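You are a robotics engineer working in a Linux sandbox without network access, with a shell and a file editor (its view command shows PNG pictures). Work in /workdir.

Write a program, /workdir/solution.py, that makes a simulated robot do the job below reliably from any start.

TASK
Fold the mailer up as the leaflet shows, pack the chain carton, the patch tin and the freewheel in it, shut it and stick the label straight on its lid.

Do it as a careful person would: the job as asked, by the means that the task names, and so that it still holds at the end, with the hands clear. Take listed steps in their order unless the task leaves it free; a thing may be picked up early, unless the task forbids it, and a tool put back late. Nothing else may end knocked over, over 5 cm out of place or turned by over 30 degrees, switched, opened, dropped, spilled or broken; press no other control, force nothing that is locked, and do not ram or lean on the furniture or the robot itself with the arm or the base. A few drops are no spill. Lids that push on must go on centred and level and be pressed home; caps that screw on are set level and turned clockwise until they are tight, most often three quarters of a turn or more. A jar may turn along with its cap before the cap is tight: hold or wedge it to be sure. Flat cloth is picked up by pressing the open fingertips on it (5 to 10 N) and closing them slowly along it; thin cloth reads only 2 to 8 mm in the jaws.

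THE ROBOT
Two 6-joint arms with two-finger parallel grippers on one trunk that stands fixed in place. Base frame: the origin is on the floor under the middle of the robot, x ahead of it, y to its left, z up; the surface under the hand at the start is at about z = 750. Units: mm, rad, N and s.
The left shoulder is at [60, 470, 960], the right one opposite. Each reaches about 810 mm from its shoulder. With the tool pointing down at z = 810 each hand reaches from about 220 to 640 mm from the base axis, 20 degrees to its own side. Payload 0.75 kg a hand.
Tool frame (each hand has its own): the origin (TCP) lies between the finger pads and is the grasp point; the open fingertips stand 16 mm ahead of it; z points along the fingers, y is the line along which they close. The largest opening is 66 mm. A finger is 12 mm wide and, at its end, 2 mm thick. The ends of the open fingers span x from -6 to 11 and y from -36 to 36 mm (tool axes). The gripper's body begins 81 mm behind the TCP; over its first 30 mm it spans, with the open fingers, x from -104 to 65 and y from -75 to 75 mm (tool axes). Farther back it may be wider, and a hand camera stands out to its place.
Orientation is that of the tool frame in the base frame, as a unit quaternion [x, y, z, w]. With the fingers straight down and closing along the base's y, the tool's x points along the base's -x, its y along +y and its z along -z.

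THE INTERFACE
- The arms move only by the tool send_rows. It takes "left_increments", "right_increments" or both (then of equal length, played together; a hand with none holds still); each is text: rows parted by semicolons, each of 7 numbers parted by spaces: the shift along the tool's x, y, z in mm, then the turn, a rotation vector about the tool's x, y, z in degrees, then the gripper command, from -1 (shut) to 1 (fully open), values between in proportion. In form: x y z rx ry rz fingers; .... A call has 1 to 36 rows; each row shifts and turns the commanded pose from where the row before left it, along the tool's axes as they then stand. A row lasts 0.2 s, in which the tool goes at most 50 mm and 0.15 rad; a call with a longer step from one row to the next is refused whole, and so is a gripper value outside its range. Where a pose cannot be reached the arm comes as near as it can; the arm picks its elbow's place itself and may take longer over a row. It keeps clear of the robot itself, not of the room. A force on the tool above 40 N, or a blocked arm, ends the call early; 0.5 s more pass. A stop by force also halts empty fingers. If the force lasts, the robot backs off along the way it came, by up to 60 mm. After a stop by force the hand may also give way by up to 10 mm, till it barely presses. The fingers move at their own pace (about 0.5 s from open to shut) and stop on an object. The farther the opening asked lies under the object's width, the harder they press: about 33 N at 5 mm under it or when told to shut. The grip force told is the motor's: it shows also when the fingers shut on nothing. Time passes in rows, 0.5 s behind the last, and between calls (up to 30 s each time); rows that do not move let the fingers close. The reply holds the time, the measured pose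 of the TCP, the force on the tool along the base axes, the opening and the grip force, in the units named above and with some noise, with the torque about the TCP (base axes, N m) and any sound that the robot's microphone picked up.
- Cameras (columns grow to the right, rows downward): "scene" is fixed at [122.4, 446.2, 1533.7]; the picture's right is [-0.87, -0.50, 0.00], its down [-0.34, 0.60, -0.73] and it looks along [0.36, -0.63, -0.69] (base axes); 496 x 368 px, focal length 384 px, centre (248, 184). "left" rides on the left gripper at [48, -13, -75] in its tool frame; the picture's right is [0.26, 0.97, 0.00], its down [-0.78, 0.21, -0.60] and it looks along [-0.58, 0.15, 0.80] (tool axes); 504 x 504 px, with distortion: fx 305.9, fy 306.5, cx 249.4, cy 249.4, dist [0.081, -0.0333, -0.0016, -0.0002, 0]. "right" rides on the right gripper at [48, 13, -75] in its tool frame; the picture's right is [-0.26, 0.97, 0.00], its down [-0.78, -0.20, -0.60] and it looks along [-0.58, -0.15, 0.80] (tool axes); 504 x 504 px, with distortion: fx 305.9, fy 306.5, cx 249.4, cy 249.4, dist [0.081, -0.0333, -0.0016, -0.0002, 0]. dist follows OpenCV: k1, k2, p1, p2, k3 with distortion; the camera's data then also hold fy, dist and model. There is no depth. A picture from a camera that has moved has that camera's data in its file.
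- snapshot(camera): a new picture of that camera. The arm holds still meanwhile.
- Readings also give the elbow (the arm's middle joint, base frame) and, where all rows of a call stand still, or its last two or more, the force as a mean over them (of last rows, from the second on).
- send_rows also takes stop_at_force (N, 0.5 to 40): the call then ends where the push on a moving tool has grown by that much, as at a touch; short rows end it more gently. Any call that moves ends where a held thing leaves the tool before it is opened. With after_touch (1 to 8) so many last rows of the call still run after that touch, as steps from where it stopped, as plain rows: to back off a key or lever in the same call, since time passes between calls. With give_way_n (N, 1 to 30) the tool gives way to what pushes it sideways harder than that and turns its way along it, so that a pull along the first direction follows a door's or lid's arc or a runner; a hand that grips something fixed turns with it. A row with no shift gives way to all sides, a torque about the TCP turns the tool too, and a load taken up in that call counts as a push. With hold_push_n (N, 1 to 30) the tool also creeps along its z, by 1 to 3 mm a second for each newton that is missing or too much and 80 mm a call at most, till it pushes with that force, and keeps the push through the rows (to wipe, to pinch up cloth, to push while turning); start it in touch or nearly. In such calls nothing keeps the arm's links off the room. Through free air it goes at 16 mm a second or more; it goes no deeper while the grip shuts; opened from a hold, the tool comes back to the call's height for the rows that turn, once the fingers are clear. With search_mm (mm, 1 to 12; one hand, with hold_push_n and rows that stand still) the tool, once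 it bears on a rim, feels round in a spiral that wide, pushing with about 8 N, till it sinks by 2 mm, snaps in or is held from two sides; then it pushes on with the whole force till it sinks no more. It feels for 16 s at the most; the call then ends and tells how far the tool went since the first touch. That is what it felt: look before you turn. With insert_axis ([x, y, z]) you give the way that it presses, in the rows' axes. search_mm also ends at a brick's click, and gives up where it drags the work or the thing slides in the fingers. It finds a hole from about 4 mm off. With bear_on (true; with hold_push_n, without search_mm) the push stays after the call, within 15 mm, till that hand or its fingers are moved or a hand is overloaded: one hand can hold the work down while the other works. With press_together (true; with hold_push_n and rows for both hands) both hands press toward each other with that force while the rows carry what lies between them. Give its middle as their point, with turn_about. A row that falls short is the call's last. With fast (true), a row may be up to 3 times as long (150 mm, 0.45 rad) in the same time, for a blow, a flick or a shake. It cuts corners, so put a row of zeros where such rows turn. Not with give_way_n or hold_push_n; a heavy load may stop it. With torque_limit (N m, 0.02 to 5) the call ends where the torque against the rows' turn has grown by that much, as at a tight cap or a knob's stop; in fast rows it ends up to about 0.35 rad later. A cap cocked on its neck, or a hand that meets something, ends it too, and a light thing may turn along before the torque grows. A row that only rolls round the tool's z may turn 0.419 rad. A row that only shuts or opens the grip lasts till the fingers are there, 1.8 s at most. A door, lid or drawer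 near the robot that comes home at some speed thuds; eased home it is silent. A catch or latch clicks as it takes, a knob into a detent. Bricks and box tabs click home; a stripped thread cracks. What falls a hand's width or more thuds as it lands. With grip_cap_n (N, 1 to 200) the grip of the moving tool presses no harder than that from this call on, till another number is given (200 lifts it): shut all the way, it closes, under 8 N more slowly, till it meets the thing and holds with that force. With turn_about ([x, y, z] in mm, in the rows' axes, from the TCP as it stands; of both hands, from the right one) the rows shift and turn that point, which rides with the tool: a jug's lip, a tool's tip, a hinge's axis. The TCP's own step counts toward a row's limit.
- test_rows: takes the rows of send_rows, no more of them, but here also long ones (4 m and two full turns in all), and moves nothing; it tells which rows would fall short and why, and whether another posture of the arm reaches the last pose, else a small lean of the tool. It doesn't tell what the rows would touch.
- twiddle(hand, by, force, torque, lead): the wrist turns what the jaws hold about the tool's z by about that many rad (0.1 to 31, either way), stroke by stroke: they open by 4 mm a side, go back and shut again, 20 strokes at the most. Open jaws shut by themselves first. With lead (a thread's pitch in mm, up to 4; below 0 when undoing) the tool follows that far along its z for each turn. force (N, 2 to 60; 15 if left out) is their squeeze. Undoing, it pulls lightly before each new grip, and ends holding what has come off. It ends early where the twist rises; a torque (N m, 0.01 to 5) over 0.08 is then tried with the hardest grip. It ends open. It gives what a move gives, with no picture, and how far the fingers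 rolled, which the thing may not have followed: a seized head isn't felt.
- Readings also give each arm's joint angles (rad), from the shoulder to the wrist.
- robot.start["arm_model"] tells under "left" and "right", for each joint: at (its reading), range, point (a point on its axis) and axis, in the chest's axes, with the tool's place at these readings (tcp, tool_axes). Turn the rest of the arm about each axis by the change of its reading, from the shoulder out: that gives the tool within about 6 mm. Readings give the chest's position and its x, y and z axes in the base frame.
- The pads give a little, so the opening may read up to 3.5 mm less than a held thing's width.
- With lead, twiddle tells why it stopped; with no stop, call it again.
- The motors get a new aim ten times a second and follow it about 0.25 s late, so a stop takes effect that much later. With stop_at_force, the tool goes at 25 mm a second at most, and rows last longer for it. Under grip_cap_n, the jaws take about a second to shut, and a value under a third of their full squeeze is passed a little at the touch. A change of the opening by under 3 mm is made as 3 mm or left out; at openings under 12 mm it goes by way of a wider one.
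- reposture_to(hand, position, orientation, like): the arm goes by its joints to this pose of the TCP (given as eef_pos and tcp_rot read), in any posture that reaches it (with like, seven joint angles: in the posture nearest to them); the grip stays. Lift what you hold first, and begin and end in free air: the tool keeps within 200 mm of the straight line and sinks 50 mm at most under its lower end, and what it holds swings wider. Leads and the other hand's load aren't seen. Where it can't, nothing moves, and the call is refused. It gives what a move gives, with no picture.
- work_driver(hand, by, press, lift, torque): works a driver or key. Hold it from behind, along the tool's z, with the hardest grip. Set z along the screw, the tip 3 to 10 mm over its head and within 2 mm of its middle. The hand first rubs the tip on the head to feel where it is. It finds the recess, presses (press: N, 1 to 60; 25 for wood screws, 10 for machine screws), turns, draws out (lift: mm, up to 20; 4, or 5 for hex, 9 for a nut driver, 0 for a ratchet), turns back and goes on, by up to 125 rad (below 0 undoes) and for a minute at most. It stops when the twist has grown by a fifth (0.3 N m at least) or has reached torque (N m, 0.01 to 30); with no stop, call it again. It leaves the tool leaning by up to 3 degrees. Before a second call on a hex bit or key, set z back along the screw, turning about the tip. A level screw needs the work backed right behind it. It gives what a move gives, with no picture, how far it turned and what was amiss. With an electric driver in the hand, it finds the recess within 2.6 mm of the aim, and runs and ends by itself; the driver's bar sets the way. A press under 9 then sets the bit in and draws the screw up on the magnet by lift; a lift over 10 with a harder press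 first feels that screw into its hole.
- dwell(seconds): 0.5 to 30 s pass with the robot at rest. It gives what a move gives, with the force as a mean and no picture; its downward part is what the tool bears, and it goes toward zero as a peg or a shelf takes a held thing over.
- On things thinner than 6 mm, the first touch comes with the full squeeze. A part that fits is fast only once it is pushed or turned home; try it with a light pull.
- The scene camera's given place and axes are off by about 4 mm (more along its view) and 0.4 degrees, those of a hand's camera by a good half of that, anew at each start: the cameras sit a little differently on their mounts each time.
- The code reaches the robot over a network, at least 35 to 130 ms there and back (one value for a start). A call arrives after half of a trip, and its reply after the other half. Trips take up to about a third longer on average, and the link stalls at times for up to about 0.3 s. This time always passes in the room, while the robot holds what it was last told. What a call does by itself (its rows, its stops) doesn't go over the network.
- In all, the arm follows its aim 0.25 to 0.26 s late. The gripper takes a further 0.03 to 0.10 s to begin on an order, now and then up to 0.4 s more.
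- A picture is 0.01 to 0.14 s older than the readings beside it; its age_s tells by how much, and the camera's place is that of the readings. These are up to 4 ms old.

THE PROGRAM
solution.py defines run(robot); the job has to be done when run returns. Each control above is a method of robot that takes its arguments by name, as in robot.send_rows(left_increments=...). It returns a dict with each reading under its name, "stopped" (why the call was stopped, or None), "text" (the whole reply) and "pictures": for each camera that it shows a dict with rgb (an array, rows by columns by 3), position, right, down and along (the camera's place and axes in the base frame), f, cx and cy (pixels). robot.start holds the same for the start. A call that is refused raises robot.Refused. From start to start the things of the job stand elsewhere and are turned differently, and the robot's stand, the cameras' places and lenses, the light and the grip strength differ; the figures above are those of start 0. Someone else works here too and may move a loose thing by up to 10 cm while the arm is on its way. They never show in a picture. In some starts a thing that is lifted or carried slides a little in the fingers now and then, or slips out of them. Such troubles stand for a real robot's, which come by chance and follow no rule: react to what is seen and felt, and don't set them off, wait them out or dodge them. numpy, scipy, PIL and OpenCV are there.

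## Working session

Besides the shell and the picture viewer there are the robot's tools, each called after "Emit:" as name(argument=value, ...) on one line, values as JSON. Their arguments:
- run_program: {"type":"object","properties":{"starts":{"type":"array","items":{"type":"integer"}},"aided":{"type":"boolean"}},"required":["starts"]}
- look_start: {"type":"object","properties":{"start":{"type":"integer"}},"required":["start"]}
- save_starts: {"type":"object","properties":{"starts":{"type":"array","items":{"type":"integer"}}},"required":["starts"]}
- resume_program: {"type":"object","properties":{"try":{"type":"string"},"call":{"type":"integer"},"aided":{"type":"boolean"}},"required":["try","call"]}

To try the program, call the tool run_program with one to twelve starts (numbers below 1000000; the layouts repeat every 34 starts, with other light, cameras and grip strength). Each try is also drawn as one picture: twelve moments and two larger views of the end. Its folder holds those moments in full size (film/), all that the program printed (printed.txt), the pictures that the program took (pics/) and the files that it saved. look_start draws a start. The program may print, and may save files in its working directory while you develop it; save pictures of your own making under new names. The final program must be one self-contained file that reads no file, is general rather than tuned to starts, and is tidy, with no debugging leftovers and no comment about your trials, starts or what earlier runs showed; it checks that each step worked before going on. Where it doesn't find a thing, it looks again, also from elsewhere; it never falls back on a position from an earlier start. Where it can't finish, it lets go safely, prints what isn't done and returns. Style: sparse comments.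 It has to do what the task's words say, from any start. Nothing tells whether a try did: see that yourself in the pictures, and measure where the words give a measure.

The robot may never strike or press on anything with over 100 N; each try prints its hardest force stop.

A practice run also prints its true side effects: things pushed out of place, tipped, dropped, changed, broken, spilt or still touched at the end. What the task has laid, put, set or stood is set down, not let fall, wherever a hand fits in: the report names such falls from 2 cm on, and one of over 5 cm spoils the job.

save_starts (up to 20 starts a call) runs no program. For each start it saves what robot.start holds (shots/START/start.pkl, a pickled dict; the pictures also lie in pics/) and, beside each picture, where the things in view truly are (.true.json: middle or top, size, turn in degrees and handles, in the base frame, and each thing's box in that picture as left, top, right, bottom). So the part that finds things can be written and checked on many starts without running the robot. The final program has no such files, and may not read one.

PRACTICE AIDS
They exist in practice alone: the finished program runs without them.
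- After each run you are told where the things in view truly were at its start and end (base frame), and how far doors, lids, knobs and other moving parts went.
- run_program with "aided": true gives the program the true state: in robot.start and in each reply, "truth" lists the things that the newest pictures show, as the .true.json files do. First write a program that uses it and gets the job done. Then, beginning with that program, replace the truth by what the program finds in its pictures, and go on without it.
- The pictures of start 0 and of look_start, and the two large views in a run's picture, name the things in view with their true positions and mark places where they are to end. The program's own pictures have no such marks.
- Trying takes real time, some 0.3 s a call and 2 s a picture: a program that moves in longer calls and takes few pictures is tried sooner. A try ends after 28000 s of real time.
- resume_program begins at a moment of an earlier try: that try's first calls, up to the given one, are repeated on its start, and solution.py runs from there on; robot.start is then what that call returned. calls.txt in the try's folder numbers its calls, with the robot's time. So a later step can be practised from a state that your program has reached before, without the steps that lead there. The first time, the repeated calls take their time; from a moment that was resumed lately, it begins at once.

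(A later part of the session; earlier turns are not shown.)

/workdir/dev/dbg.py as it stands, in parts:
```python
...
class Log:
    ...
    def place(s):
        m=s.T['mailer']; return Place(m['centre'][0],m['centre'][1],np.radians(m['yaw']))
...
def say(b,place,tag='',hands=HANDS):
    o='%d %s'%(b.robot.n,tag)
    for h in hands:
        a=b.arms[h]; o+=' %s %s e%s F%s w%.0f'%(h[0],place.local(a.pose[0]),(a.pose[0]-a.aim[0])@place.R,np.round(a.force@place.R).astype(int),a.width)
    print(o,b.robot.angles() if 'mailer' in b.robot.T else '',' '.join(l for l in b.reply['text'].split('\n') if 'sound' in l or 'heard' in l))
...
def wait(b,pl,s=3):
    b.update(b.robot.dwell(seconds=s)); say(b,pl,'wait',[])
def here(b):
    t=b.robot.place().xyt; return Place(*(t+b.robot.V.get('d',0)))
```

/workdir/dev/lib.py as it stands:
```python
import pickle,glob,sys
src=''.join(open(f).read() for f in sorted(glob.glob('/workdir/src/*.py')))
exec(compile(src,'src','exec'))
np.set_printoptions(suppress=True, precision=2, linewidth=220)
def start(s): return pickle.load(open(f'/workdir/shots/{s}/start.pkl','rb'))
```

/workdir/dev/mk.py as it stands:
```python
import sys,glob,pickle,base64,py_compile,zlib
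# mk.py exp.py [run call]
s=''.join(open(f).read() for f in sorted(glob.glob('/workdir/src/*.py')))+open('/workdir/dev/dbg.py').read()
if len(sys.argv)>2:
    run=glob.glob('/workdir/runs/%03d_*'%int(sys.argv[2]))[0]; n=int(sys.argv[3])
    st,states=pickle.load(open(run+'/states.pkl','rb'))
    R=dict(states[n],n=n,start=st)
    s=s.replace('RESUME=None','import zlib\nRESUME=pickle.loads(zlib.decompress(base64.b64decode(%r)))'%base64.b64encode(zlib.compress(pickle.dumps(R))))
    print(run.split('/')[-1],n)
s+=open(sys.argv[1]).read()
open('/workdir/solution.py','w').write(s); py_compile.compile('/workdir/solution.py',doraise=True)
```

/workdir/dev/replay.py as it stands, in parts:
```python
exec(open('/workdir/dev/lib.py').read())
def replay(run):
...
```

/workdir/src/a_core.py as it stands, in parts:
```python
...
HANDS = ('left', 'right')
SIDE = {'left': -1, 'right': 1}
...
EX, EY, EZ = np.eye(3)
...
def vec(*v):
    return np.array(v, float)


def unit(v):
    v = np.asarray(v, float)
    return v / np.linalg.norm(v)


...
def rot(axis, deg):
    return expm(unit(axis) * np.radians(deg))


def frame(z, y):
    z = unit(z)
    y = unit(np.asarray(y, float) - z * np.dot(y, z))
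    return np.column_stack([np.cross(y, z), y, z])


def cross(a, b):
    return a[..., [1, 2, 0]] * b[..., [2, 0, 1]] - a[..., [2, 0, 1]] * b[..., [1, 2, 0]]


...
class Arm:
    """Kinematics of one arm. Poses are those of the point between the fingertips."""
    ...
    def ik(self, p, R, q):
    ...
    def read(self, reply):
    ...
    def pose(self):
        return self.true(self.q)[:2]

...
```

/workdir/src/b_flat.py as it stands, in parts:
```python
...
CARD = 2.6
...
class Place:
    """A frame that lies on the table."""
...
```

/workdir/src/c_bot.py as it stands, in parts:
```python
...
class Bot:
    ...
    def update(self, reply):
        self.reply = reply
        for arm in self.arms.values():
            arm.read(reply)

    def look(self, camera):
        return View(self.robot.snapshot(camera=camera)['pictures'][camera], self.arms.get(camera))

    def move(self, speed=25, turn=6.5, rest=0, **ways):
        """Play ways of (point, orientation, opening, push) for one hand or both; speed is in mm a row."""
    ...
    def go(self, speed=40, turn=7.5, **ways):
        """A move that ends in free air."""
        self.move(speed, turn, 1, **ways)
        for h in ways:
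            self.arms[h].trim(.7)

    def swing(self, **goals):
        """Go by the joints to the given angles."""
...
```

View /workdir/tmp/leaf.png

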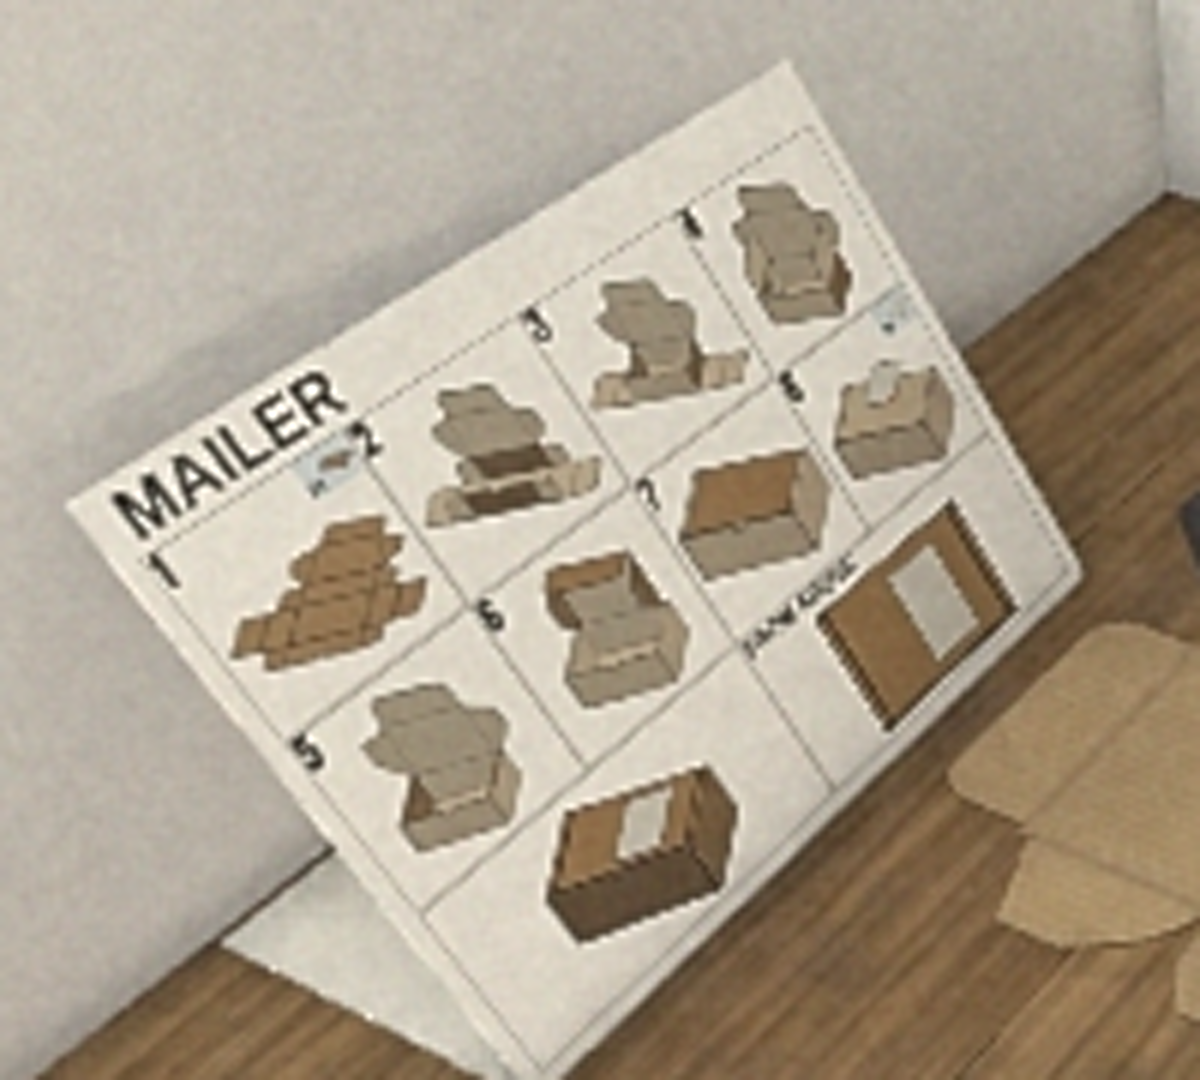

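View /workdir/runs/023_start19/film.png

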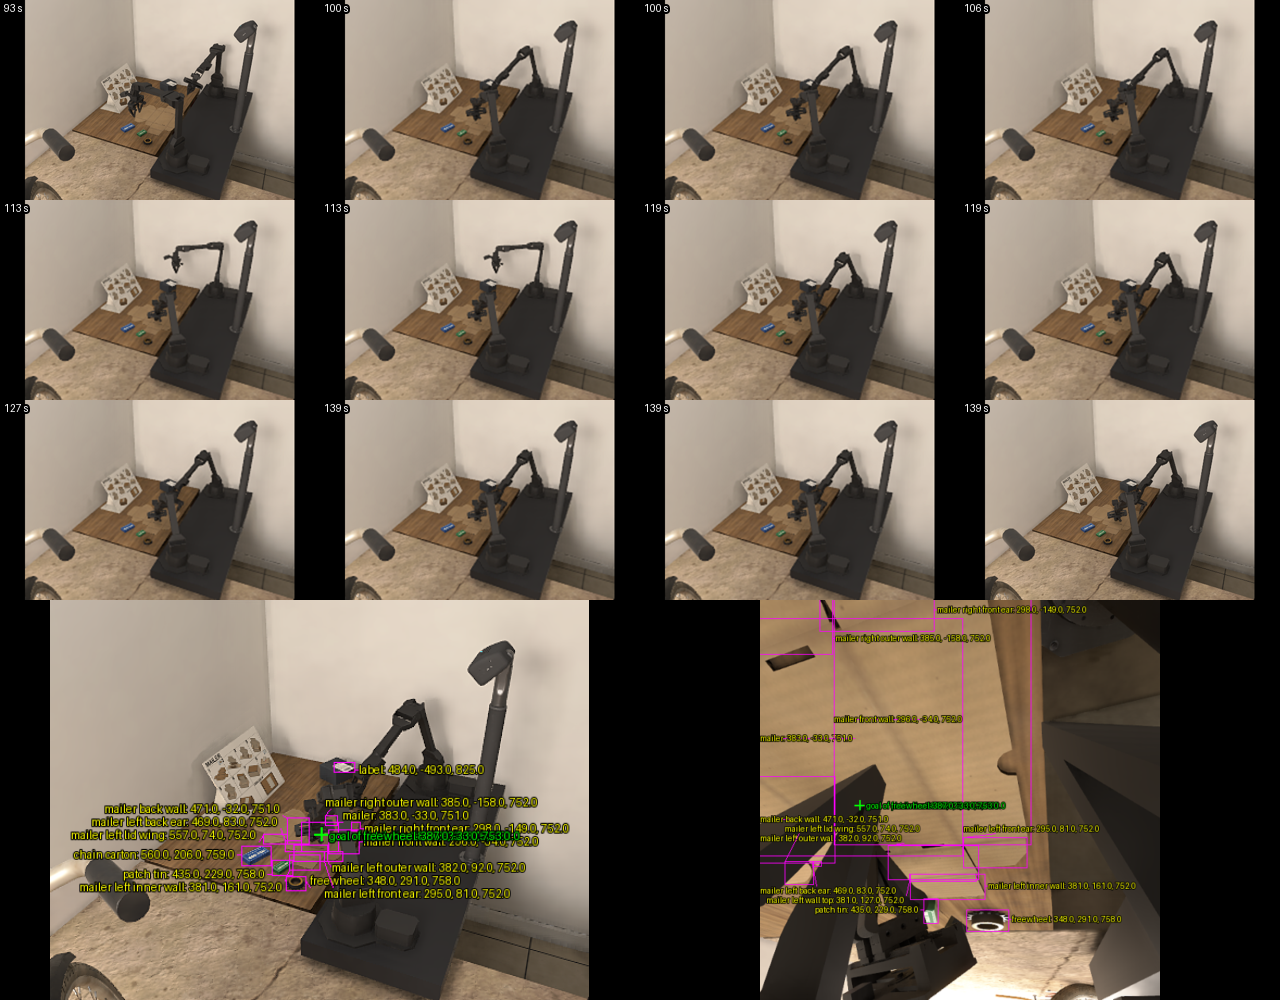

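```bash
cd /workdir && cat > src/d_box.py <<'EOF'


def mailer_panels():
    """name: (parent, point on the crease, direction away from the crease, outline in the flat blank)"""
    def both(half):
        return half + [(-u, v) for u, v in half[::-1]]

    panels = {
        'base': (None, (0, 0), (0, 1), both([(93.3, -56.5), (93.3, 56.5)])),
        'front': ('base', (0, -56.5), (0, -1), both([(4, -109.6), (9, -114), (10.5, -119.3), (90.3, -119.3), (90.3, -56.5)])),
        'back': ('base', (0, 56.5), (0, 1), both([(90.3, 56.5), (90.3, 119.4)])),
        'lid': ('back', (0, 119.4), (0, 1), both([(82.3, 119.4), (82.3, 229.1)])),
        'flap': ('lid', (0, 229.1), (0, 1), both([(77.5, 229.1), (77.5, 255), (76.5, 273), (70.5, 281.5), (60, 287.3)]))}
    ear = [(90, 60), (139.5, 60), (142.5, 63), (142.5, 102), (118.5, 116), (90, 118)]
    sides = {
        'front ear': ('front', 90, [(u, -v) for u, v in ear]),
        'back ear': ('back', 90, ear),
        'outer': ('base', 93.3, [(93.3, -58), (156.3, -58), (156.3, 58), (93.3, 58)]),
        'top': ('outer', 156.3, [(156.3, -54), (163.1, -53.5), (163.1, 53.5), (156.3, 54)]),
        'inner': ('top', 163.1, [(163.1, -53.5), (224.3, -50.5), (224.3, 50.5), (163.1, 53.5)]),
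        'wing': ('lid', 82, [(82, 121.5), (93, 123.5), (104, 129), (115, 139), (136.3, 169.5), (136.3, 204.3), (82, 223)])}
    for h, s in SIDE.items():
        for name, (parent, crease, outline) in sides.items():
            parent = h + ' ' + parent if parent in sides else parent
            panels[h + ' ' + name] = parent, (crease * s, 0), (s, 0), [(u * s, v) for u, v in outline]
    return {name: (parent, vec(*at, CARD / 2), vec(*away, 0), np.array(outline, float))
            for name, (parent, at, away, outline) in panels.items()}


PANELS = mailer_panels()


def panel_frames(place, folds):
    """For each panel (t, R), so that t + R @ p is where the point p of the flat blank lies. Folds are in degrees."""
    frames = {None: (place.origin, place.R)}
    for name, (parent, at, away, _) in PANELS.items():
        t, R = frames[parent]
        Q = R @ rot(np.cross(away, EZ), folds.get(name, 0))
        frames[name] = t + R @ at - Q @ at, Q
    return frames
EOF
cat > dev/geo.py <<'EOF'
# offline clearance checker and schematic renderer
exec(open('/workdir/dev/lib.py').read())
import mujoco, itertools
from scipy.spatial import ConvexHull
def box(x,y,z): return np.array(list(itertools.product(x,y,z)),float)
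def finger(s):
    P=[]
    for d,x0,x1,y0,y1 in ((0,0,9.5,0,2),(16,-6,15,1,7.5),(60,-23,30,5,25),(66,-25,32,6,26),(90,-20,25,8,28)):
        P+=[(x-4.7,s*y,-d) for x in (x0,x1) for y in (y0,y1)]
    return np.array(P,float)
G={'f+':finger(1),'f-':finger(-1),'rail':box((-25,21),(-76,76),(-90,-117)),'cam':box((42,64),(-16,28),(-88,-112)),
   'd405':box((-120,-70),(-23,23),(-110,-157)),'mount':box((-80,30),(-25,25),(-125,-160)),'body':box((-32,28),(-38,38),(-117,-215)),'wrist':box((-30,25),(-32,32),(-215,-290))}
def hull(P): return P[ConvexHull(P).vertices]
PV={n:hull(np.array([(u,v,z) for u,v in p[3] for z in (0,CARD)])) for n,p in PANELS.items()}
FIX={'slab':box((-200,178),(-700,700),(600,838)),'table':box((100,900),(-700,400),(700,750))}
MESH={**{h[0]+':'+n:(P*[1,-1 if h=='left' and n=='cam' else 1,1]) for h in HANDS for n,P in G.items()},**PV,**FIX}
names=list(MESH)
xml='<mujoco><asset>'+''.join('<mesh name="m%d" vertex="%s"/>'%(i,' '.join('%.5f'%x for x in (MESH[n]/1000).ravel())) for i,n in enumerate(names))+'</asset><worldbody>'+''.join('<body mocap="true"><geom type="mesh" mesh="m%d"/></body>'%i for i in range(len(names)))+'</worldbody></mujoco>'
M=mujoco.MjModel.from_xml_string(xml); Dd=mujoco.MjData(M)
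def poses(place,folds,**hands):
    T={n:(np.zeros(3),np.eye(3)) for n in FIX}
    fr=panel_frames(place,folds); T.update({n:fr[n] for n in PANELS})
    for h,(p,R,w) in hands.items():
        for n in G: T[h[0]+':'+n]=(p+R[:,1]*w/2*{'f+':1,'f-':-1}.get(n,0),R)
    return T
def clear(place,folds,lim=12,**hands):
    T=poses(place,folds,**hands)
    for n,(t,R) in T.items():
        i=names.index(n); Dd.mocap_pos[i]=t/1000; Dd.mocap_quat[i]=Rot.from_matrix(R).as_quat()[[3,0,1,2]]
    mujoco.mj_kinematics(M,Dd); out={}
    for a in T:
        if ':' not in a: continue
        for c in T:
            if ':' in c and c[0]<=a[0]: continue
            d=mujoco.mj_geomDistance(M,Dd,names.index(a),names.index(c),.05,None)*1000
            if d<(3 if c=='slab' else lim+10*(':' in c)): out[a,c]=d
    return out
def fmt(o): return ' '.join('%s|%s %.0f'%(a,c,d) for (a,c),d in sorted(o.items(),key=lambda x:x[1]))
def draw(place,folds,az=0,el=30,size=420,span=520,centre=(0,20,70),**hands):
    T=poses(place,folds,**hands); a,e=np.radians(az),np.radians(el)
    al=place.R@vec(-np.sin(a)*np.cos(e),np.cos(a)*np.cos(e),-np.sin(e)); ri=place.R@vec(np.cos(a),np.sin(a),0); C=np.column_stack([ri,np.cross(al,ri),al])
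    img=np.full((size,size,3),255,np.uint8); Z=np.full((size,size),1e9); yy,xx=np.mgrid[:size,:size]; ID=np.zeros((size,size),int); k=0
    for n,(t,R) in T.items():
        if n in FIX: continue
        P=((MESH[n]@R.T+t-place(centre))@C)*size/span+[size/2,size/2,0]; H=ConvexHull(P); k+=1
        col=vec(110,170,210) if n in PANELS else vec(220,140,120) if n[0]=='l' else vec(120,190,120)
        for s,q in zip(H.simplices,H.equations):
            if q[2]>-1e-4: continue
            m=np.zeros((size,size),np.uint8); cv2.fillConvexPoly(m,np.round(P[s,:2]*16).astype(np.int32),1,8,4)
            z=np.clip(-(q[0]*xx+q[1]*yy+q[3])/q[2],P[s,2].min(),P[s,2].max()); m=(m>0)&(z<Z); Z[m]=z[m]; ID[m]=k; img[m]=col*(.65+.35*abs(q[:3]@unit((.3,.5,.8))))
    img[(ID!=np.roll(ID,1,0))|(ID!=np.roll(ID,1,1))]=0
    return img
def lean(h,p,tilt,roll=0):
    out=unit((p-vec(60,-470*SIDE[h],0))*[1,1,0]); z=np.sin(np.radians(tilt))*out-np.cos(np.radians(tilt))*EZ
    return frame(z,np.cross(EZ,out))@rot(EZ,roll*SIDE[h])
S0=start(19); ARMS={h:Arm(h,S0) for h in HANDS}
def reach(h,p,R):
    a=ARMS[h]; best=None
    for r in (0,2,-2):
        q,m=a.ik(p,R,vec(1,.4,1.3,0,1.2,r))
        q[5]=(q[5]+np.pi)%(2*np.pi)-np.pi
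        mar=np.minimum(q-a.limits[:,0],a.limits[:,1]-q).min()
        if m<1: return q,mar
    return q,-9
EOF
cat > tmp/a.py <<'EOF'
exec(open('/workdir/dev/geo.py').read())
pl=Place(378,-31,-np.pi/2); W=lambda *p: pl(p); D=lambda *d: pl.R@vec(*d)
p=W(-25,15,2.6); L=(p,lean('left',p,30),0); print(reach('left',*L[:2]))
RR=frame(D(-.05,0.12,-1),D(0,1,0)); off=33*RR[:,1]
ims=[]
for a in (0,30,60,90,112,130):
    r=np.radians(a); t=W(30,-56.5-64*np.cos(r),max(0,64*np.sin(r)-10))+off
    print(a,reach('right',t,RR),fmt(clear(pl,{'front':a},left=L,right=(t,RR,66))))
    if a in(0,112): ims+=[draw(pl,{'front':a},az,el,left=L,right=(t,RR,66)) for az,el in((90,5),(0,89))]
cv2.imwrite('/workdir/tmp/m.png',np.vstack([np.hstack(ims[:2]),np.hstack(ims[2:])]))
EOF
python3 tmp/a.py
```

```text
(array([ 0.96,  0.76,  1.52, -0.  ,  0.34, -0.  ]), np.float64(0.46435525388824705))
0 (array([ 1.09,  0.62,  1.7 , -0.12,  0.73,  2.75]), np.float64(0.3023781154466132)) l:rail|r:cam -8 l:f+|base -2 l:f-|base -2 r:f-|table -0 r:f-|front 0 l:f+|table 0 l:f-|table 0 r:f+|base 5 r:f+|front 5 r:f+|table 8 l:rail|r:f+ 13 l:rail|r:rail 16 l:rail|r:body 22
30 (array([ 1.07,  0.58,  1.67, -0.11,  0.79,  2.72]), np.float64(0.33133110506299257)) l:f+|base -2 l:f-|base -2 l:f+|table 0 l:f-|table 0 l:rail|r:cam 2 r:f-|front 2 l:rail|r:f+ 13
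60 (array([ 1.03,  0.56,  1.6 , -0.1 ,  0.87,  2.66]), np.float64(0.3918777582669719)) l:f+|base -2 l:f-|base -2 l:f+|table 0 l:f-|table 0 r:f-|front 1 l:d405|r:rail 4 l:body|r:cam 9 l:d405|r:f+ 15 l:mount|r:cam 16 l:mount|r:rail 19 l:mount|r:f+ 21
90 (array([ 0.97,  0.6 ,  1.51, -0.09,  0.93,  2.59]), np.float64(0.46109985878156934)) l:d405|r:rail -14 l:cam|left front ear -13 l:mount|r:cam -10 l:cam|front -8 l:d405|r:cam -5 l:d405|r:f+ -5 l:f+|base -2 l:f-|base -2 r:f-|front -1 l:f+|table 0 l:f-|table 0 l:rail|front 6 l:d405|r:body 8 l:body|r:cam 11 l:rail|r:f- 14 l:d405|r:mount 19 l:mount|r:rail 19 l:mount|r:f+ 20
112 (array([ 0.93,  0.65,  1.43, -0.08,  0.95,  2.55]), np.float64(0.5068474527112885)) l:d405|r:cam -26 l:mount|r:cam -24 l:d405|r:rail -14 l:d405|r:body -11 l:cam|left front ear -11 l:f-|front -9 r:f-|front -6 l:f+|base -2 l:f-|base -2 l:cam|front -2 l:d405|r:mount -1 r:f-|table 0 l:f+|table 0 l:f-|table 0 l:d405|r:f+ 4 l:rail|front 10 l:rail|r:f- 12 l:body|r:cam 14 l:mount|r:rail 19 l:mount|r:body 21
130 (array([ 0.9 ,  0.7 ,  1.38, -0.08,  0.95,  2.52]), np.float64(0.5250305430772126)) l:d405|r:cam -27 l:f-|front -18 l:mount|r:cam -16 l:d405|r:body -16 l:d405|r:mount -14 l:d405|r:rail -11 r:f-|front -7 l:f+|base -2 l:f-|base -2 l:f+|front 0 l:mount|r:body 0 r:f+|table 0 l:f+|table 0 l:f-|table 0 l:cam|left front ear 6 l:cam|front 11 l:rail|r:f- 15 l:body|r:cam 17 l:mount|r:mount 18 l:d405|r:f+ 18 l:mount|r:rail 20
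```

View /workdir/tmp/m.png

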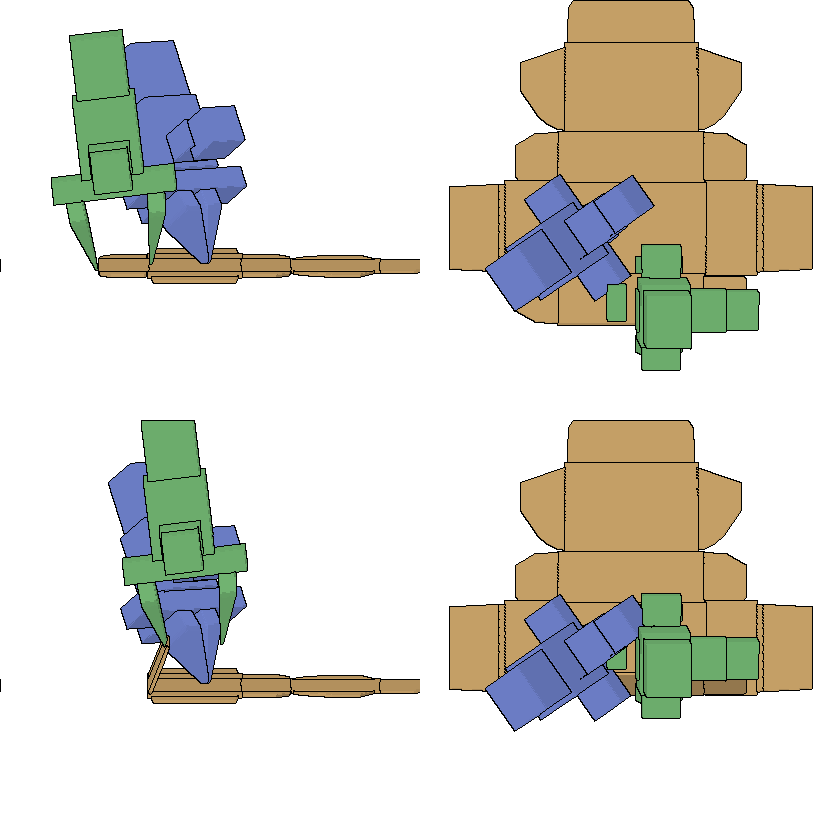

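```bash
cd /workdir && cat >> dev/geo.py <<'EOF'
def bad(o,lim=8):
    return fmt({k:d for k,d in o.items() if not (k[0][2]=='f' and ':' not in k[1] and -4<d) and (d<lim+6*(':' in k[1]))})
EOF
cat > tmp/a.py <<'EOF'
exec(open('/workdir/dev/geo.py').read())
pl=Place(378,-31,-np.pi/2); W=lambda *p: pl(p); D=lambda *d: pl.R@vec(*d)
p=W(-35,25,5); L=(p,frame(D(.7,0,-1),D(0,1,0)),0); print(L[1][:,0]@pl.R,reach('left',*L[:2]))
RR=frame(D(-.25,0.12,-1),D(0,1,0)); off=33*RR[:,1]
for a in (0,30,60,90,112,130):
    r=np.radians(a); t=W(38,-56.5-64*np.cos(r),max(1,64*np.sin(r)-10))+off
    print(a,reach('right',t,RR),bad(clear(pl,{'front':a},left=L,right=(t,RR,66))))
EOF
python3 tmp/a.py
```

```text
[-0.82  0.   -0.57] (array([ 0.79,  0.8 ,  1.47,  0.83,  0.58, -1.42]), np.float64(0.4221221446748278))
0 (array([1.03, 0.53, 1.89, 0.06, 0.44, 2.57]), np.float64(0.486594789194716)) r:rail|slab 0
30 (array([1.01, 0.49, 1.87, 0.06, 0.51, 2.55]), np.float64(0.5053018611078599)) 
60 (array([0.97, 0.47, 1.81, 0.08, 0.6 , 2.49]), np.float64(0.560160392482981)) 
90 (array([0.91, 0.5 , 1.71, 0.09, 0.66, 2.42]), np.float64(0.630859599154121)) l:rail|left front ear 6 l:d405|r:cam 8
112 (array([0.86, 0.55, 1.64, 0.11, 0.69, 2.37]), np.float64(0.6707808105043727)) r:f-|front -6 l:d405|r:cam 0
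130 (array([0.84, 0.6 , 1.59, 0.12, 0.69, 2.34]), np.float64(0.6204593520521687)) r:f-|front -8 l:d405|r:rail 0 l:d405|r:cam 3
```

```bash
cd /workdir && cat > dev/e12.py <<'EOF'
@guarded
def run(b,robot,V):
    pl=here(b)
    W=lambda *p: pl(p); D=lambda *d: pl.R@vec(*d)
    p=W(-42,22,5)
    b.go(left=[(p+40*EZ,frame(D(.75,0,-1),D(0,1,0)),0)])
    b.move(left=[(p+2*EZ,),(None,None,None,-15*EZ)],speed=8); say(b,pl,'hold',['left'])
    pl=here(b)
    RR=frame(D(-.25,0.12,-1),D(0,1,0)); off=33*RR[:,1]
    def T(v,z,u=40): return W(u,v,z+1.2)+off
    q,_=b.arms['right'].ik(T(-128,90),RR,vec(1,.5,1.8,0,.5,2.5)); b.arms['right'].opening=66
    b.swing(right=[q]); b.go(right=[(T(-128,10),RR)]); say(b,pl,'',['right'])
    b.move(right=[(T(-126,0),),(None,None,None,-3*EZ)],speed=3); say(b,pl,'down',['right'])
    b.move(right=[(T(-119,0),None,None,D(0,4,-3)),(None,None,None,D(0,7,-3))],left=[(None,),(None,None,None,D(0,-2,-15))],speed=3); say(b,pl,'push',['right'])
    b.move(right=[(None,None,None,D(0,6,0))],speed=3); say(b,pl,'light',['right'])
    for a in (8,20,40):
        a=np.radians(a); r=63
        b.move(right=[(T(-56.5-r*np.cos(a),r*np.sin(a)),None,None,D(0,5*np.cos(a)**3,1))],speed=3); say(b,pl,'up',['right'])
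    b.move(right=[(None,None,None,0*EZ),(T(-128,40),)],left=[(None,None,None,-12*EZ)],speed=5); say(b,pl,'off',['right'])
    wait(b,pl,10)
    rest=robot.T['mailer front wall']['now']
    if rest<3: return
    for top in (60,90,110,130):
        def P(a,r=64): a=np.radians(a); return T(-56.5-r*np.cos(a),r*np.sin(a)-9,40+a*8)
        b.move(right=[(P(rest)+D(0,-10,0),)],speed=8)
        way=[(P(a),None,None,D(0,1.5*(a<70),0)) for a in np.linspace(rest,top,8)]
        b.move(right=way,speed=5); say(b,pl,'to %d'%top,['right'])
        b.move(right=[(P(a)+D(0,-6,0),None,None,0*EZ) for a in np.linspace(top,top-45,4)],speed=8); say(b,pl,'off',[])
        rest=robot.T['mailer front wall']['now']
    wait(b,pl,30)
    b.look('scene')
EOF
python3 dev/mk.py dev/e12.py 22 59
```

```text
022_start19 59
```

Emit:
resume_program(try="022_start19", call=59, aided=true)

```text
start 19: the program ran to its end; ended at 141 s after 23 calls; force stops 0; side effects: spares box is still touched; picture: runs/024_start19/film.png
truly, at the start (base frame, mm): mailer middle [372.0, -137.0, 751.0], turned -95.0 degrees; chain carton middle [560.0, 206.0, 759.0], turned 68.0 degrees; mailer inside top [376.0, -137.0, 753.0], turned -95.0 degrees; patch tin middle [429.0, 210.0, 758.0], turned 79.0 degrees; freewheel middle [348.0, 291.0, 758.0], turned 173.0 degrees; mailer left inner wall middle [390.0, 56.0, 751.0], turned to 0.0 degrees (shut 90.0, open 0.0); mailer left wall top middle [387.0, 22.0, 751.0], turned to 0.0 degrees (shut 90.0, open 0.0); mailer left outer wall middle [383.0, -13.0, 751.0], turned to -0.0 degrees (shut 90.0, open 0.0); mailer left front ear middle [296.0, -14.0, 751.0], turned to -0.0 degrees (shut 90.0, open 0.0); mailer front wall middle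 [284.0, -129.0, 751.0], turned to 0.0 degrees (shut 90.0, open 0.0); mailer right front ear middle [275.0, -243.0, 751.0], turned to -0.0 degrees (shut 90.0, open 0.0); mailer left back ear middle [469.0, -31.0, 751.0], turned to 0.0 degrees (shut 90.0, open 0.0); mailer right outer wall middle [360.0, -261.0, 751.0], turned to -0.0 degrees (shut 90.0, open 0.0); mailer back wall middle [460.0, -145.0, 751.0], turned to -0.0 degrees (shut 90.0, open 0.0); mailer right wall top middle [357.0, -296.0, 751.0], turned to 0.0 degrees (shut 90.0, open 0.0); mailer right back ear middle [447.0, -260.0, 751.0], turned to 0.0 degrees (shut 90.0, open 0.0)
truly, at the end (base frame, mm): mailer middle [382.0, -30.0, 751.0], turned -89.0 degrees; chain carton middle [560.0, 206.0, 759.0], turned 68.0 degrees; mailer inside top [386.0, -30.0, 753.0], turned -89.0 degrees; patch tin middle [435.0, 230.0, 758.0], turned 73.0 degrees; freewheel middle [348.0, 291.0, 758.0], turned 173.0 degrees; label middle [484.0, -493.0, 825.0], turned -111.0 degrees; mailer front wall middle [294.0, -31.0, 752.0], turned to 0.1 degrees (shut 90.0, open 0.0); mailer back wall middle [470.0, -28.0, 751.0], turned to 0.0 degrees (shut 90.0, open 0.0); mailer left outer wall middle [379.0, 95.0, 752.0], turned to 0.0 degrees (shut 90.0, open 0.0); mailer right front ear middle [298.0, -146.0, 752.0], turned to 0.0 degrees (shut 90.0, open 0.0); mailer left back ear middle [466.0, 87.0, 752.0], turned to 0.2 degrees (shut 90.0, open 0.0); mailer left wall top middle [379.0, 130.0, 752.0], turned to 0.3 degrees (shut 90.0, open 0.0); mailer left front ear middle [293.0, 84.0, 752.0], turned to 0.0 degrees (shut 90.0, open 0.0); mailer right outer wall middle [384.0, -155.0, 752.0], turned to 0.1 degrees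 (shut 90.0, open 0.0); mailer left inner wall middle [378.0, 164.0, 752.0], turned to 0.1 degrees (shut 90.0, open 0.0); mailer lid middle [556.0, -26.0, 752.0], turned to -0.0 degrees (shut 90.0, open 0.0)
truly, parts that move: mailer left inner wall turns from 90 (shut) to 0 (open) degrees: 0 at the start, 0 to 0.1 on the way, 0.1 at the end; mailer left wall top turns from 90 (shut) to 0 (open) degrees: 0 at the start, 0 to 0.3 on the way, 0.3 at the end; mailer left outer wall turns from 90 (shut) to 0 (open) degrees: -0 at the start, -0 to -0 on the way, 0 at the end; mailer left front ear turns from 90 (shut) to 0 (open) degrees: -0 at the start, -0 to -0 on the way, 0 at the end; mailer front wall turns from 90 (shut) to 0 (open) degrees: 0 at the start, 0 to 0.1 on the way, 0.1 at the end; mailer right front ear turns from 90 (shut) to 0 (open) degrees: -0 at the start, -0 to -0 on the way, 0 at the end; mailer left back ear turns from 90 (shut) to 0 (open) degrees: 0 at the start, 0 to 0.2 on the way, 0.2 at the end; mailer right outer wall turns from 90 (shut) to 0 (open) degrees: -0 at the start, -0 to 0.2 on the way, 0.1 at the end
63 hold l [-39.8  21.4   5.5] e[ 2.2 -0.6 -1.5] F[ 6  7 13] w0 [379 -31 751 y-91 t0]  
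67  r [ 41.3 -94.8  16.3] e[0.4 0.4 1.4] F[-1  2  3] w66 [379 -30 751 y-91 t0]  
69 down r [ 39.6 -91.4   5.9] e[-1.3  1.9  1. ] F[ 3 -2  5] w66 [379 -30 751 y-91 t0]  
71 push r [ 40.8 -83.7   5.8] e[-0.1  2.5  0.9] F[  7 -11   5] w66 [381 -30 751 y-90 t0]  
73 light r [ 40.2 -81.9   6. ] e[-0.7  4.3  1.1] F[ 1 -7  3] w66 [382 -30 751 y-89 t0]  
75 up r [ 41.2 -76.4  15.7] e[0.3 9.7 2. ] F[-3  1 -6] w66 [382 -30 751 y-89 t0]  
77 up r [ 41.5 -75.8  27.8] e[0.6 7.1 1.3] F[ 1  0 -6] w66 [382 -30 751 y-89 t0]  
79 up r [ 40.9 -68.   46.9] e[-0.   4.   1.5] F[ 1  0 -6] w66 [382 -30 751 y-89 t0]  
81 off r [ 41.5 -94.1  43.1] e[ 0.6  1.1 -1.9] F[-7  5 -5] w66 [382 -30 751 y-89 t0]  
82 wait [382 -30 751 y-89 t0]
```

```bash
cd /workdir && cat > dev/e13.py <<'EOF'
def ang(robot,n): return robot.T['mailer '+n]['now']
def lift(b,robot,edge,inw,r,R,off,w,N,name,steps=(1,2,3,5,8,14,22,32)):
    pl=here(b); D=lambda *d: pl.R@vec(*d); e=pl(edge); n=D(*inw)
    b.go(right=[(e-9*n+off+45*EZ,R,w)]); b.go(right=[(e-9*n+off+10*EZ,)])
    b.move(right=[(e-7*n+off,),(None,None,None,-3*EZ)],speed=3)
    b.move(right=[(e+off,None,None,(N+1.5)*n-3*EZ)],speed=3)
    b.move(right=[(None,None,None,N*n)],speed=3); say(b,pl,'light',['right'])
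    o=''
    for z in steps:
        d=r-np.sqrt(r*r-z*z)
        b.move(right=[(e+off+z*EZ+d*n,None,None,N*n*(1-z/r))],speed=1.5)
        a=b.arms['right']; m=a.pose[0]-e-off
        o+=' z%.1f d%.1f a%.1f|'%(m[2],m@n,ang(robot,name))
        if m[2]>7 and ang(robot,name)<1: break
    print(o)
    b.move(right=[(None,None,None,0*EZ),(e-14*n+off+z*EZ,),(e-14*n+off+50*EZ,)],speed=8); say(b,pl,'off',[])
    return ang(robot,name)
@guarded
def run(b,robot,V):
    pl=here(b)
    W=lambda *p: pl(p); D=lambda *d: pl.R@vec(*d)
    p=W(-42,-20,5)
    b.go(left=[(p+40*EZ,frame(D(.75,0,-1),D(0,1,0)),0)])
    b.move(left=[(p+2*EZ,),(None,None,None,-22*EZ)],speed=8); say(b,pl,'hold',['left'])
    R=frame(D(-.44,0,-1),D(-1,0,0))
    print((R[:,0]@pl.R))
    for N in (2,3.5,5):
        rest=lift(b,robot,(144.5,-82,1),(-1,0,0),52,R,0*EZ,0,N,'right front ear')
        if rest>4: break
    pl=here(b)
    if rest>4:
      for top in (60,90,110,130):
        def P(a,r=50): a=np.radians(a); return W(90+r*np.cos(a)+6*np.sin(a),-82,max(2,r*np.sin(a)-6*np.cos(a)-3))
        b.move(right=[(P(rest)+D(14,0,0),)],speed=8)
        b.move(right=[(P(a),None,None,D(-1,0,0)) for a in np.linspace(rest,top,8)],speed=5); say(b,pl,'to %d'%top,['right'])
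        b.move(right=[(P(a)+D(6,0,0),None,None,0*EZ) for a in np.linspace(top,max(top-60,10),4)],speed=8); say(b,pl,'off',[])
        rest=ang(robot,'right front ear')
    wait(b,pl,30)
EOF
python3 dev/mk.py dev/e13.py 22 59
```

```text
022_start19 59
```

Emit:
resume_program(try="022_start19", call=59, aided=true)

```text
start 19: the program ran to its end; ended at 191 s after 75 calls; force stops 0; side effects: spares box is still touched; picture: runs/025_start19/film.png
truly, at the start (base frame, mm): mailer middle [372.0, -137.0, 751.0], turned -95.0 degrees; chain carton middle [560.0, 206.0, 759.0], turned 68.0 degrees; mailer inside top [376.0, -137.0, 753.0], turned -95.0 degrees; patch tin middle [429.0, 210.0, 758.0], turned 79.0 degrees; freewheel middle [348.0, 291.0, 758.0], turned 173.0 degrees; mailer left inner wall middle [390.0, 56.0, 751.0], turned to 0.0 degrees (shut 90.0, open 0.0); mailer left wall top middle [387.0, 22.0, 751.0], turned to 0.0 degrees (shut 90.0, open 0.0); mailer left outer wall middle [383.0, -13.0, 751.0], turned to -0.0 degrees (shut 90.0, open 0.0); mailer left front ear middle [296.0, -14.0, 751.0], turned to -0.0 degrees (shut 90.0, open 0.0); mailer front wall middle [284.0, -129.0, 751.0], turned to 0.0 degrees (shut 90.0, open 0.0); mailer right front ear middle [275.0, -243.0, 751.0], turned to -0.0 degrees (shut 90.0, open 0.0); mailer left back ear middle [469.0, -31.0, 751.0], turned to 0.0 degrees (shut 90.0, open 0.0); mailer right outer wall middle [360.0, -261.0, 751.0], turned to -0.0 degrees (shut 90.0, open 0.0); mailer back wall middle [460.0, -145.0, 751.0], turned to -0.0 degrees (shut 90.0, open 0.0); mailer right wall top middle [357.0, -296.0, 751.0], turned to 0.0 degrees (shut 90.0, open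 0.0); mailer right back ear middle [447.0, -260.0, 751.0], turned to 0.0 degrees (shut 90.0, open 0.0)
truly, at the end (base frame, mm): mailer middle [379.0, -29.0, 751.0], turned -91.0 degrees; chain carton middle [560.0, 206.0, 759.0], turned 68.0 degrees; mailer inside top [383.0, -29.0, 753.0], turned -91.0 degrees; patch tin middle [436.0, 230.0, 758.0], turned 73.0 degrees; freewheel middle [348.0, 291.0, 758.0], turned 173.0 degrees; label middle [484.0, -493.0, 825.0], turned -111.0 degrees; mailer front wall middle [291.0, -27.0, 752.0], turned to 0.1 degrees (shut 90.0, open 0.0); mailer left outer wall middle [382.0, 96.0, 752.0], turned to 0.0 degrees (shut 90.0, open 0.0); mailer right front ear middle [290.0, -142.0, 752.0], turned to 0.7 degrees (shut 90.0, open 0.0); mailer left front ear middle [295.0, 88.0, 752.0], turned to 0.0 degrees (shut 90.0, open 0.0); mailer right wall top middle [376.0, -189.0, 752.0], turned to 0.3 degrees (shut 90.0, open 0.0); mailer right inner wall middle [375.0, -223.0, 752.0], turned to -0.0 degrees (shut 90.0, open 0.0); mailer right outer wall middle [377.0, -154.0, 751.0], turned to 0.0 degrees (shut 90.0, open 0.0); mailer left wall top middle [382.0, 131.0, 752.0], turned to 0.3 degrees (shut 90.0, open 0.0); mailer back wall middle [467.0, -31.0, 751.0], turned to 0.0 degrees (shut 90.0, open 0.0); mailer left back ear middle [468.0, 84.0, 752.0], turned to 0.1 degrees (shut 90.0, open 0.0)
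truly, parts that move: mailer left inner wall turns from 90 (shut) to 0 (open) degrees: 0 at the start, 0 to 0.1 on the way, 0.1 at the end; mailer left wall top turns from 90 (shut) to 0 (open) degrees: 0 at the start, 0 to 0.3 on the way, 0.3 at the end; mailer left outer wall turns from 90 (shut) to 0 (open) degrees: -0 at the start, -0 to -0 on the way, 0 at the end; mailer left front ear turns from 90 (shut) to 0 (open) degrees: -0 at the start, -0 to -0 on the way, 0 at the end; mailer front wall turns from 90 (shut) to 0 (open) degrees: 0 at the start, 0 to 0.1 on the way, 0.1 at the end; mailer right front ear turns from 90 (shut) to 0 (open) degrees: -0 at the start, -0 to 13.4 on the way, 0.7 at the end; mailer left back ear turns from 90 (shut) to 0 (open) degrees: 0 at the start, 0 to 0.1 on the way, 0.1 at the end; mailer right outer wall turns from 90 (shut) to 0 (open) degrees: -0 at the start, -0 to -0 on the way, 0 at the end
63 hold l [-40.8 -20.4   5.4] e[ 1.2 -0.4 -1.6] F[ 4  2 18] w0 [379 -30 751 y-91 t0]  
[-0. -1. -0.]
73 light r [144.2 -81.8   1. ] e[-0.3  0.3 -0. ] F[ 8 -4  7] w0 [379 -30 751 y-91 t0]  
 z-0.0 d0.4 a0.1| z0.6 d0.3 a0.7| z1.1 d0.3 a1.3| z4.5 d0.8 a4.6| z10.6 d3.1 a0.5|
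85 off [379 -30 751 y-91 t0]  
95 light r [143.9 -79.9   1.1] e[-0.6  2.1  0.1] F[15 -7  9] w0 [379 -30 751 y-91 t0]  
 z-0.1 d1.0 a0.5| z0.1 d1.1 a0.8| z0.4 d1.2 a1.0| z2.2 d1.2 a2.9| z5.3 d1.8 a6.6| z11.5 d2.6 a13.4| z21.6 d9.5 a-0.0|
111 off [379 -29 751 y-91 t0]  
121 light r [144.  -82.1   1.1] e[-0.5 -0.1  0.1] F[11 -4  8] w0 [379 -29 751 y-91 t0]  
 z-0.0 d0.3 a0.0| z0.3 d0.5 a0.5| z0.5 d0.5 a0.7| z2.8 d0.8 a3.0| z8.5 d3.2 a0.7|
133 off [379 -29 751 y-91 t0]  
134 wait [379 -29 751 y-91 t0]
```

```bash
cd /workdir && for r in 018 019; do echo == $r; tail -32 runs/${r}_start19/solution.py | grep -v '^ *#' | cut -c1-220; cat runs/${r}_start19/printed.txt | cut -c1-200; done
```

```text
== 018
    for i in range(3):
        pl=robot.place(); d=np.degrees(HOME.xyt[2]-pl.xyt[2])
        if abs(d)<2.5 and np.linalg.norm(pl.origin-HOME.origin)<8: break
        at={'left':vec(-135,20,4),'right':vec(125,20,4)}
        b.go(**{h:[(pl(at[h])+50*EZ,lean(h,pl(at[h]),20),0,0*EZ)] for h in HANDS})
        b.move(**{h:[(pl(at[h]),),(None,None,None,-7*EZ)] for h in HANDS},speed=10); say(b,pl,'press')
        b.move(**{h:[(HOME(at[h]),lean(h,HOME(at[h]),20))] for h in HANDS},speed=10,turn=3,rest=1); say(b,HOME,'drag')
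        b.go(**{h:[(None,None,None,0*EZ),(HOME(at[h])+40*EZ,)] for h in HANDS},speed=20)
    b.swing(left=[PARK],right=[PARK])

def arc(h0,axis,r0,a):
    return h0+rot(axis,a)@r0
def wait(b,pl,s=3):
    b.update(b.robot.dwell(seconds=s)); say(b,pl,'wait',[])
@guarded
def run(b,robot,V):
    pl=Place(*V['pl'])
    W=lambda *p: pl(p); D=lambda *d: pl.R@vec(*d)
    p=W(-60,25,3)
    b.go(left=[(p+40*EZ,lean('left',p,30),0)])
    b.move(left=[(p+2*EZ,),(None,None,None,-6*EZ)],speed=8); say(b,pl,'hold',['left'])
    RR=frame(D(-.45,.1,-1),D(0,-1,0))
    RR=frame(D(-.3,.0,-1),D(-1,0,0))
    b.go(right=[(W(60,-132,50),RR,0)]); b.go(right=[(W(60,-132,10),)]); say(b,pl,'',['right'])
    b.move(right=[(W(60,-132,0),),(W(60,-124,0),None,None,D(0,0,-1)),(None,None,None,D(0,3,-1))],speed=3); say(b,pl,'push',['right'])
    for a in (10,20,30,40):
        a=np.radians(a); r=63
        b.move(right=[(W(60,-56.5-4.7-r*np.cos(a),r*np.sin(a)),None,None,D(0,3*np.cos(a),-3*np.sin(a)))],speed=3); say(b,pl,'up',['right'])
    b.move(right=[(None,None,None,0*EZ),(W(60,-135,40),)],speed=5); say(b,pl,'off',['right'])
    wait(b,pl);wait(b,pl,20)
49 hold l [-59.1  23.8   5.4] e[ 0.9 -1.2  0.4] F[-6 -4  8] w0 [356 -32 751 y-91 t0]  
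51  r [  60.3 -131.7   12.5] e[0.3 0.3 2.5] F[-2  1  3] w0 [356 -32 751 y-91 t0]  
52 push r [  60.6 -119.6    5.7] e[0.6 4.4 5.7] F[ 5 -2  4] w0 [356 -32 751 y-91 t0]  
53 up r [  59.9 -115.6   14.7] e[-0.1  7.6  3.8] F[ 0 -1 -5] w0 [356 -32 751 y-91 t0]  
54 up r [  59.9 -115.8   25.2] e[-0.1  4.6  3.6] F[-1  0 -6] w0 [356 -32 751 y-91 t0]  
55 up r [  60.6 -111.8   34.2] e[0.6 3.9 2.7] F[ 0 -1 -7] w0 [356 -32 751 y-91 t0]  
56 up r [  61.5 -105.4   42.2] e[1.5 4.1 1.7] F[ 0  0 -6] w0 [356 -32 751 y-91 t0]  
57 off r [  61.8 -134.2   42.6] e[1.8 0.8 2.6] F[-6  4 -3] w0 [356 -32 751 y-91 t0]  
58 wait [356 -32 751 y-91 t0]  
59 wait [357 -32 751 y-91 t0]  
== 019

def arc(h0,axis,r0,a):
    return h0+rot(axis,a)@r0
def wait(b,pl,s=3):
    b.update(b.robot.dwell(seconds=s)); say(b,pl,'wait',[])
@guarded
def run(b,robot,V):
    pl=Place(*V['pl'])
    W=lambda *p: pl(p); D=lambda *d: pl.R@vec(*d)
    p=W(-65,25,3)
    b.go(left=[(p+40*EZ,lean('left',p,30),0)])
    b.move(left=[(p+2*EZ,),(None,None,None,-6*EZ)],speed=8); say(b,pl,'hold',['left'])
    RR=frame(D(-.2,.12,-1),D(0,-1,0)); off=-33*RR[:,1]   # trailing finger at +y
    def T(v,z): return W(50,v,z)+off
    b.go(right=[(T(-128,50),RR,66)]); b.go(right=[(T(-128,10),)]); say(b,pl,'',['right'])
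    b.move(right=[(T(-128,0),),(T(-119,0),None,None,D(0,0,-1)),(None,None,None,D(0,2,-1))],speed=3); say(b,pl,'push',['right'])
    for a in (10,20,30,40):
        a=np.radians(a); r=63
        b.move(right=[(T(-56.5-r*np.cos(a),r*np.sin(a)),None,None,D(0,2*np.cos(a),-2*np.sin(a)))],speed=3); say(b,pl,'up',['right'])
    b.move(right=[(None,None,None,0*EZ),(T(-128,40),)],speed=5); say(b,pl,'off',['right'])
    wait(b,pl,10)
    rest=robot.T['mailer front wall']['now']
    for top in (60,90,110,130):
        a=np.radians(rest); dz=-10
        def P(a,r=63): a=np.radians(a); return T(-56.5-r*np.cos(a),r*np.sin(a)-10)
        b.move(right=[(P(rest)+D(0,-10,0),)],speed=8)
        way=[(P(a),None,None,D(0,1.5*(a<70),0)) for a in np.linspace(rest,top,8)]
        b.move(right=way,speed=5); say(b,pl,'to %d'%top,['right'])
        b.move(right=[(P(a)+D(0,-6,0),None,None,0*EZ) for a in np.linspace(top,top-35,4)],speed=8); say(b,pl,'off',[])
        rest=robot.T['mailer front wall']['now']
    wait(b,pl,30)
    b.look('scene')
49 hold l [-64.4  24.9   5.4] e[ 0.6 -0.1  0.4] F[-4 -3  8] w0 [356 -32 751 y-91 t0]  
51  r [ 52.4 -95.   17.3] e[1.6 0.2 3.5] F[-1  1  3] w66 [356 -32 751 y-91 t0]  
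52 push r [ 51.4 -82.6  13.7] e[0.6 3.6 9.9] F[ 7 -3  3] w66 [356 -32 751 y-91 t0]  
53 up r [ 50.2 -81.   22.8] e[-0.5  4.8  8. ] F[-1 -1 -6] w66 [356 -32 751 y-91 t0]  
54 up r [ 50.8 -79.5  34.3] e[0.1 3.4 8.9] F[ 0 -1 -7] w66 [356 -32 751 y-91 t0]  
55 up r [ 50.9 -75.3  42.5] e[0.2 3.  7.2] F[ 0  0 -6] w66 [356 -32 751 y-91 t0]  
56 up r [ 51.5 -69.3  51.2] e[0.7 2.7 6.9] F[ 0 -1 -6] w66 [356 -32 751 y-91 t0]  
57 off r [ 51.6 -94.3  51.6] e[0.9 0.9 7.8] F[-8  5 -4] w66 [356 -32 751 y-91 t0]  
58 wait [356 -32 751 y-91 t0]  
60 to 60 r [ 50.5 -51.7  68.1] e[-0.2  3.5 19.8] F[ 0 -1 -6] w66 [356 -32 751 y-91 t0]  
61 off [356 -32 751 y-91 t0]  
63 to 90 r [ 49.4 -23.2  79.6] e[-1.4  0.6 22.8] F[ 7 -5  1] w66 [356 -32 751 y-91 t0]  
64 off [356 -32 751 y-91 t0]  
66 to 110 r [51.2 -2.9 75. ] e[ 0.5 -0.7 22. ] F[ 8 -5  0] w66 [356 -32 751 y-91 t0]  
67 off [356 -32 751 y-91 t0]  
70 to 130 r [49.8 16.1 65. ] e[-1.  -0.7 22.9] F[ 7 -6  2] w66 [356 -32 751 y-91 t0]  
71 off [356 -32 751 y-91 t0]  
72 wait [357 -32 751 y-91 t0]  
```

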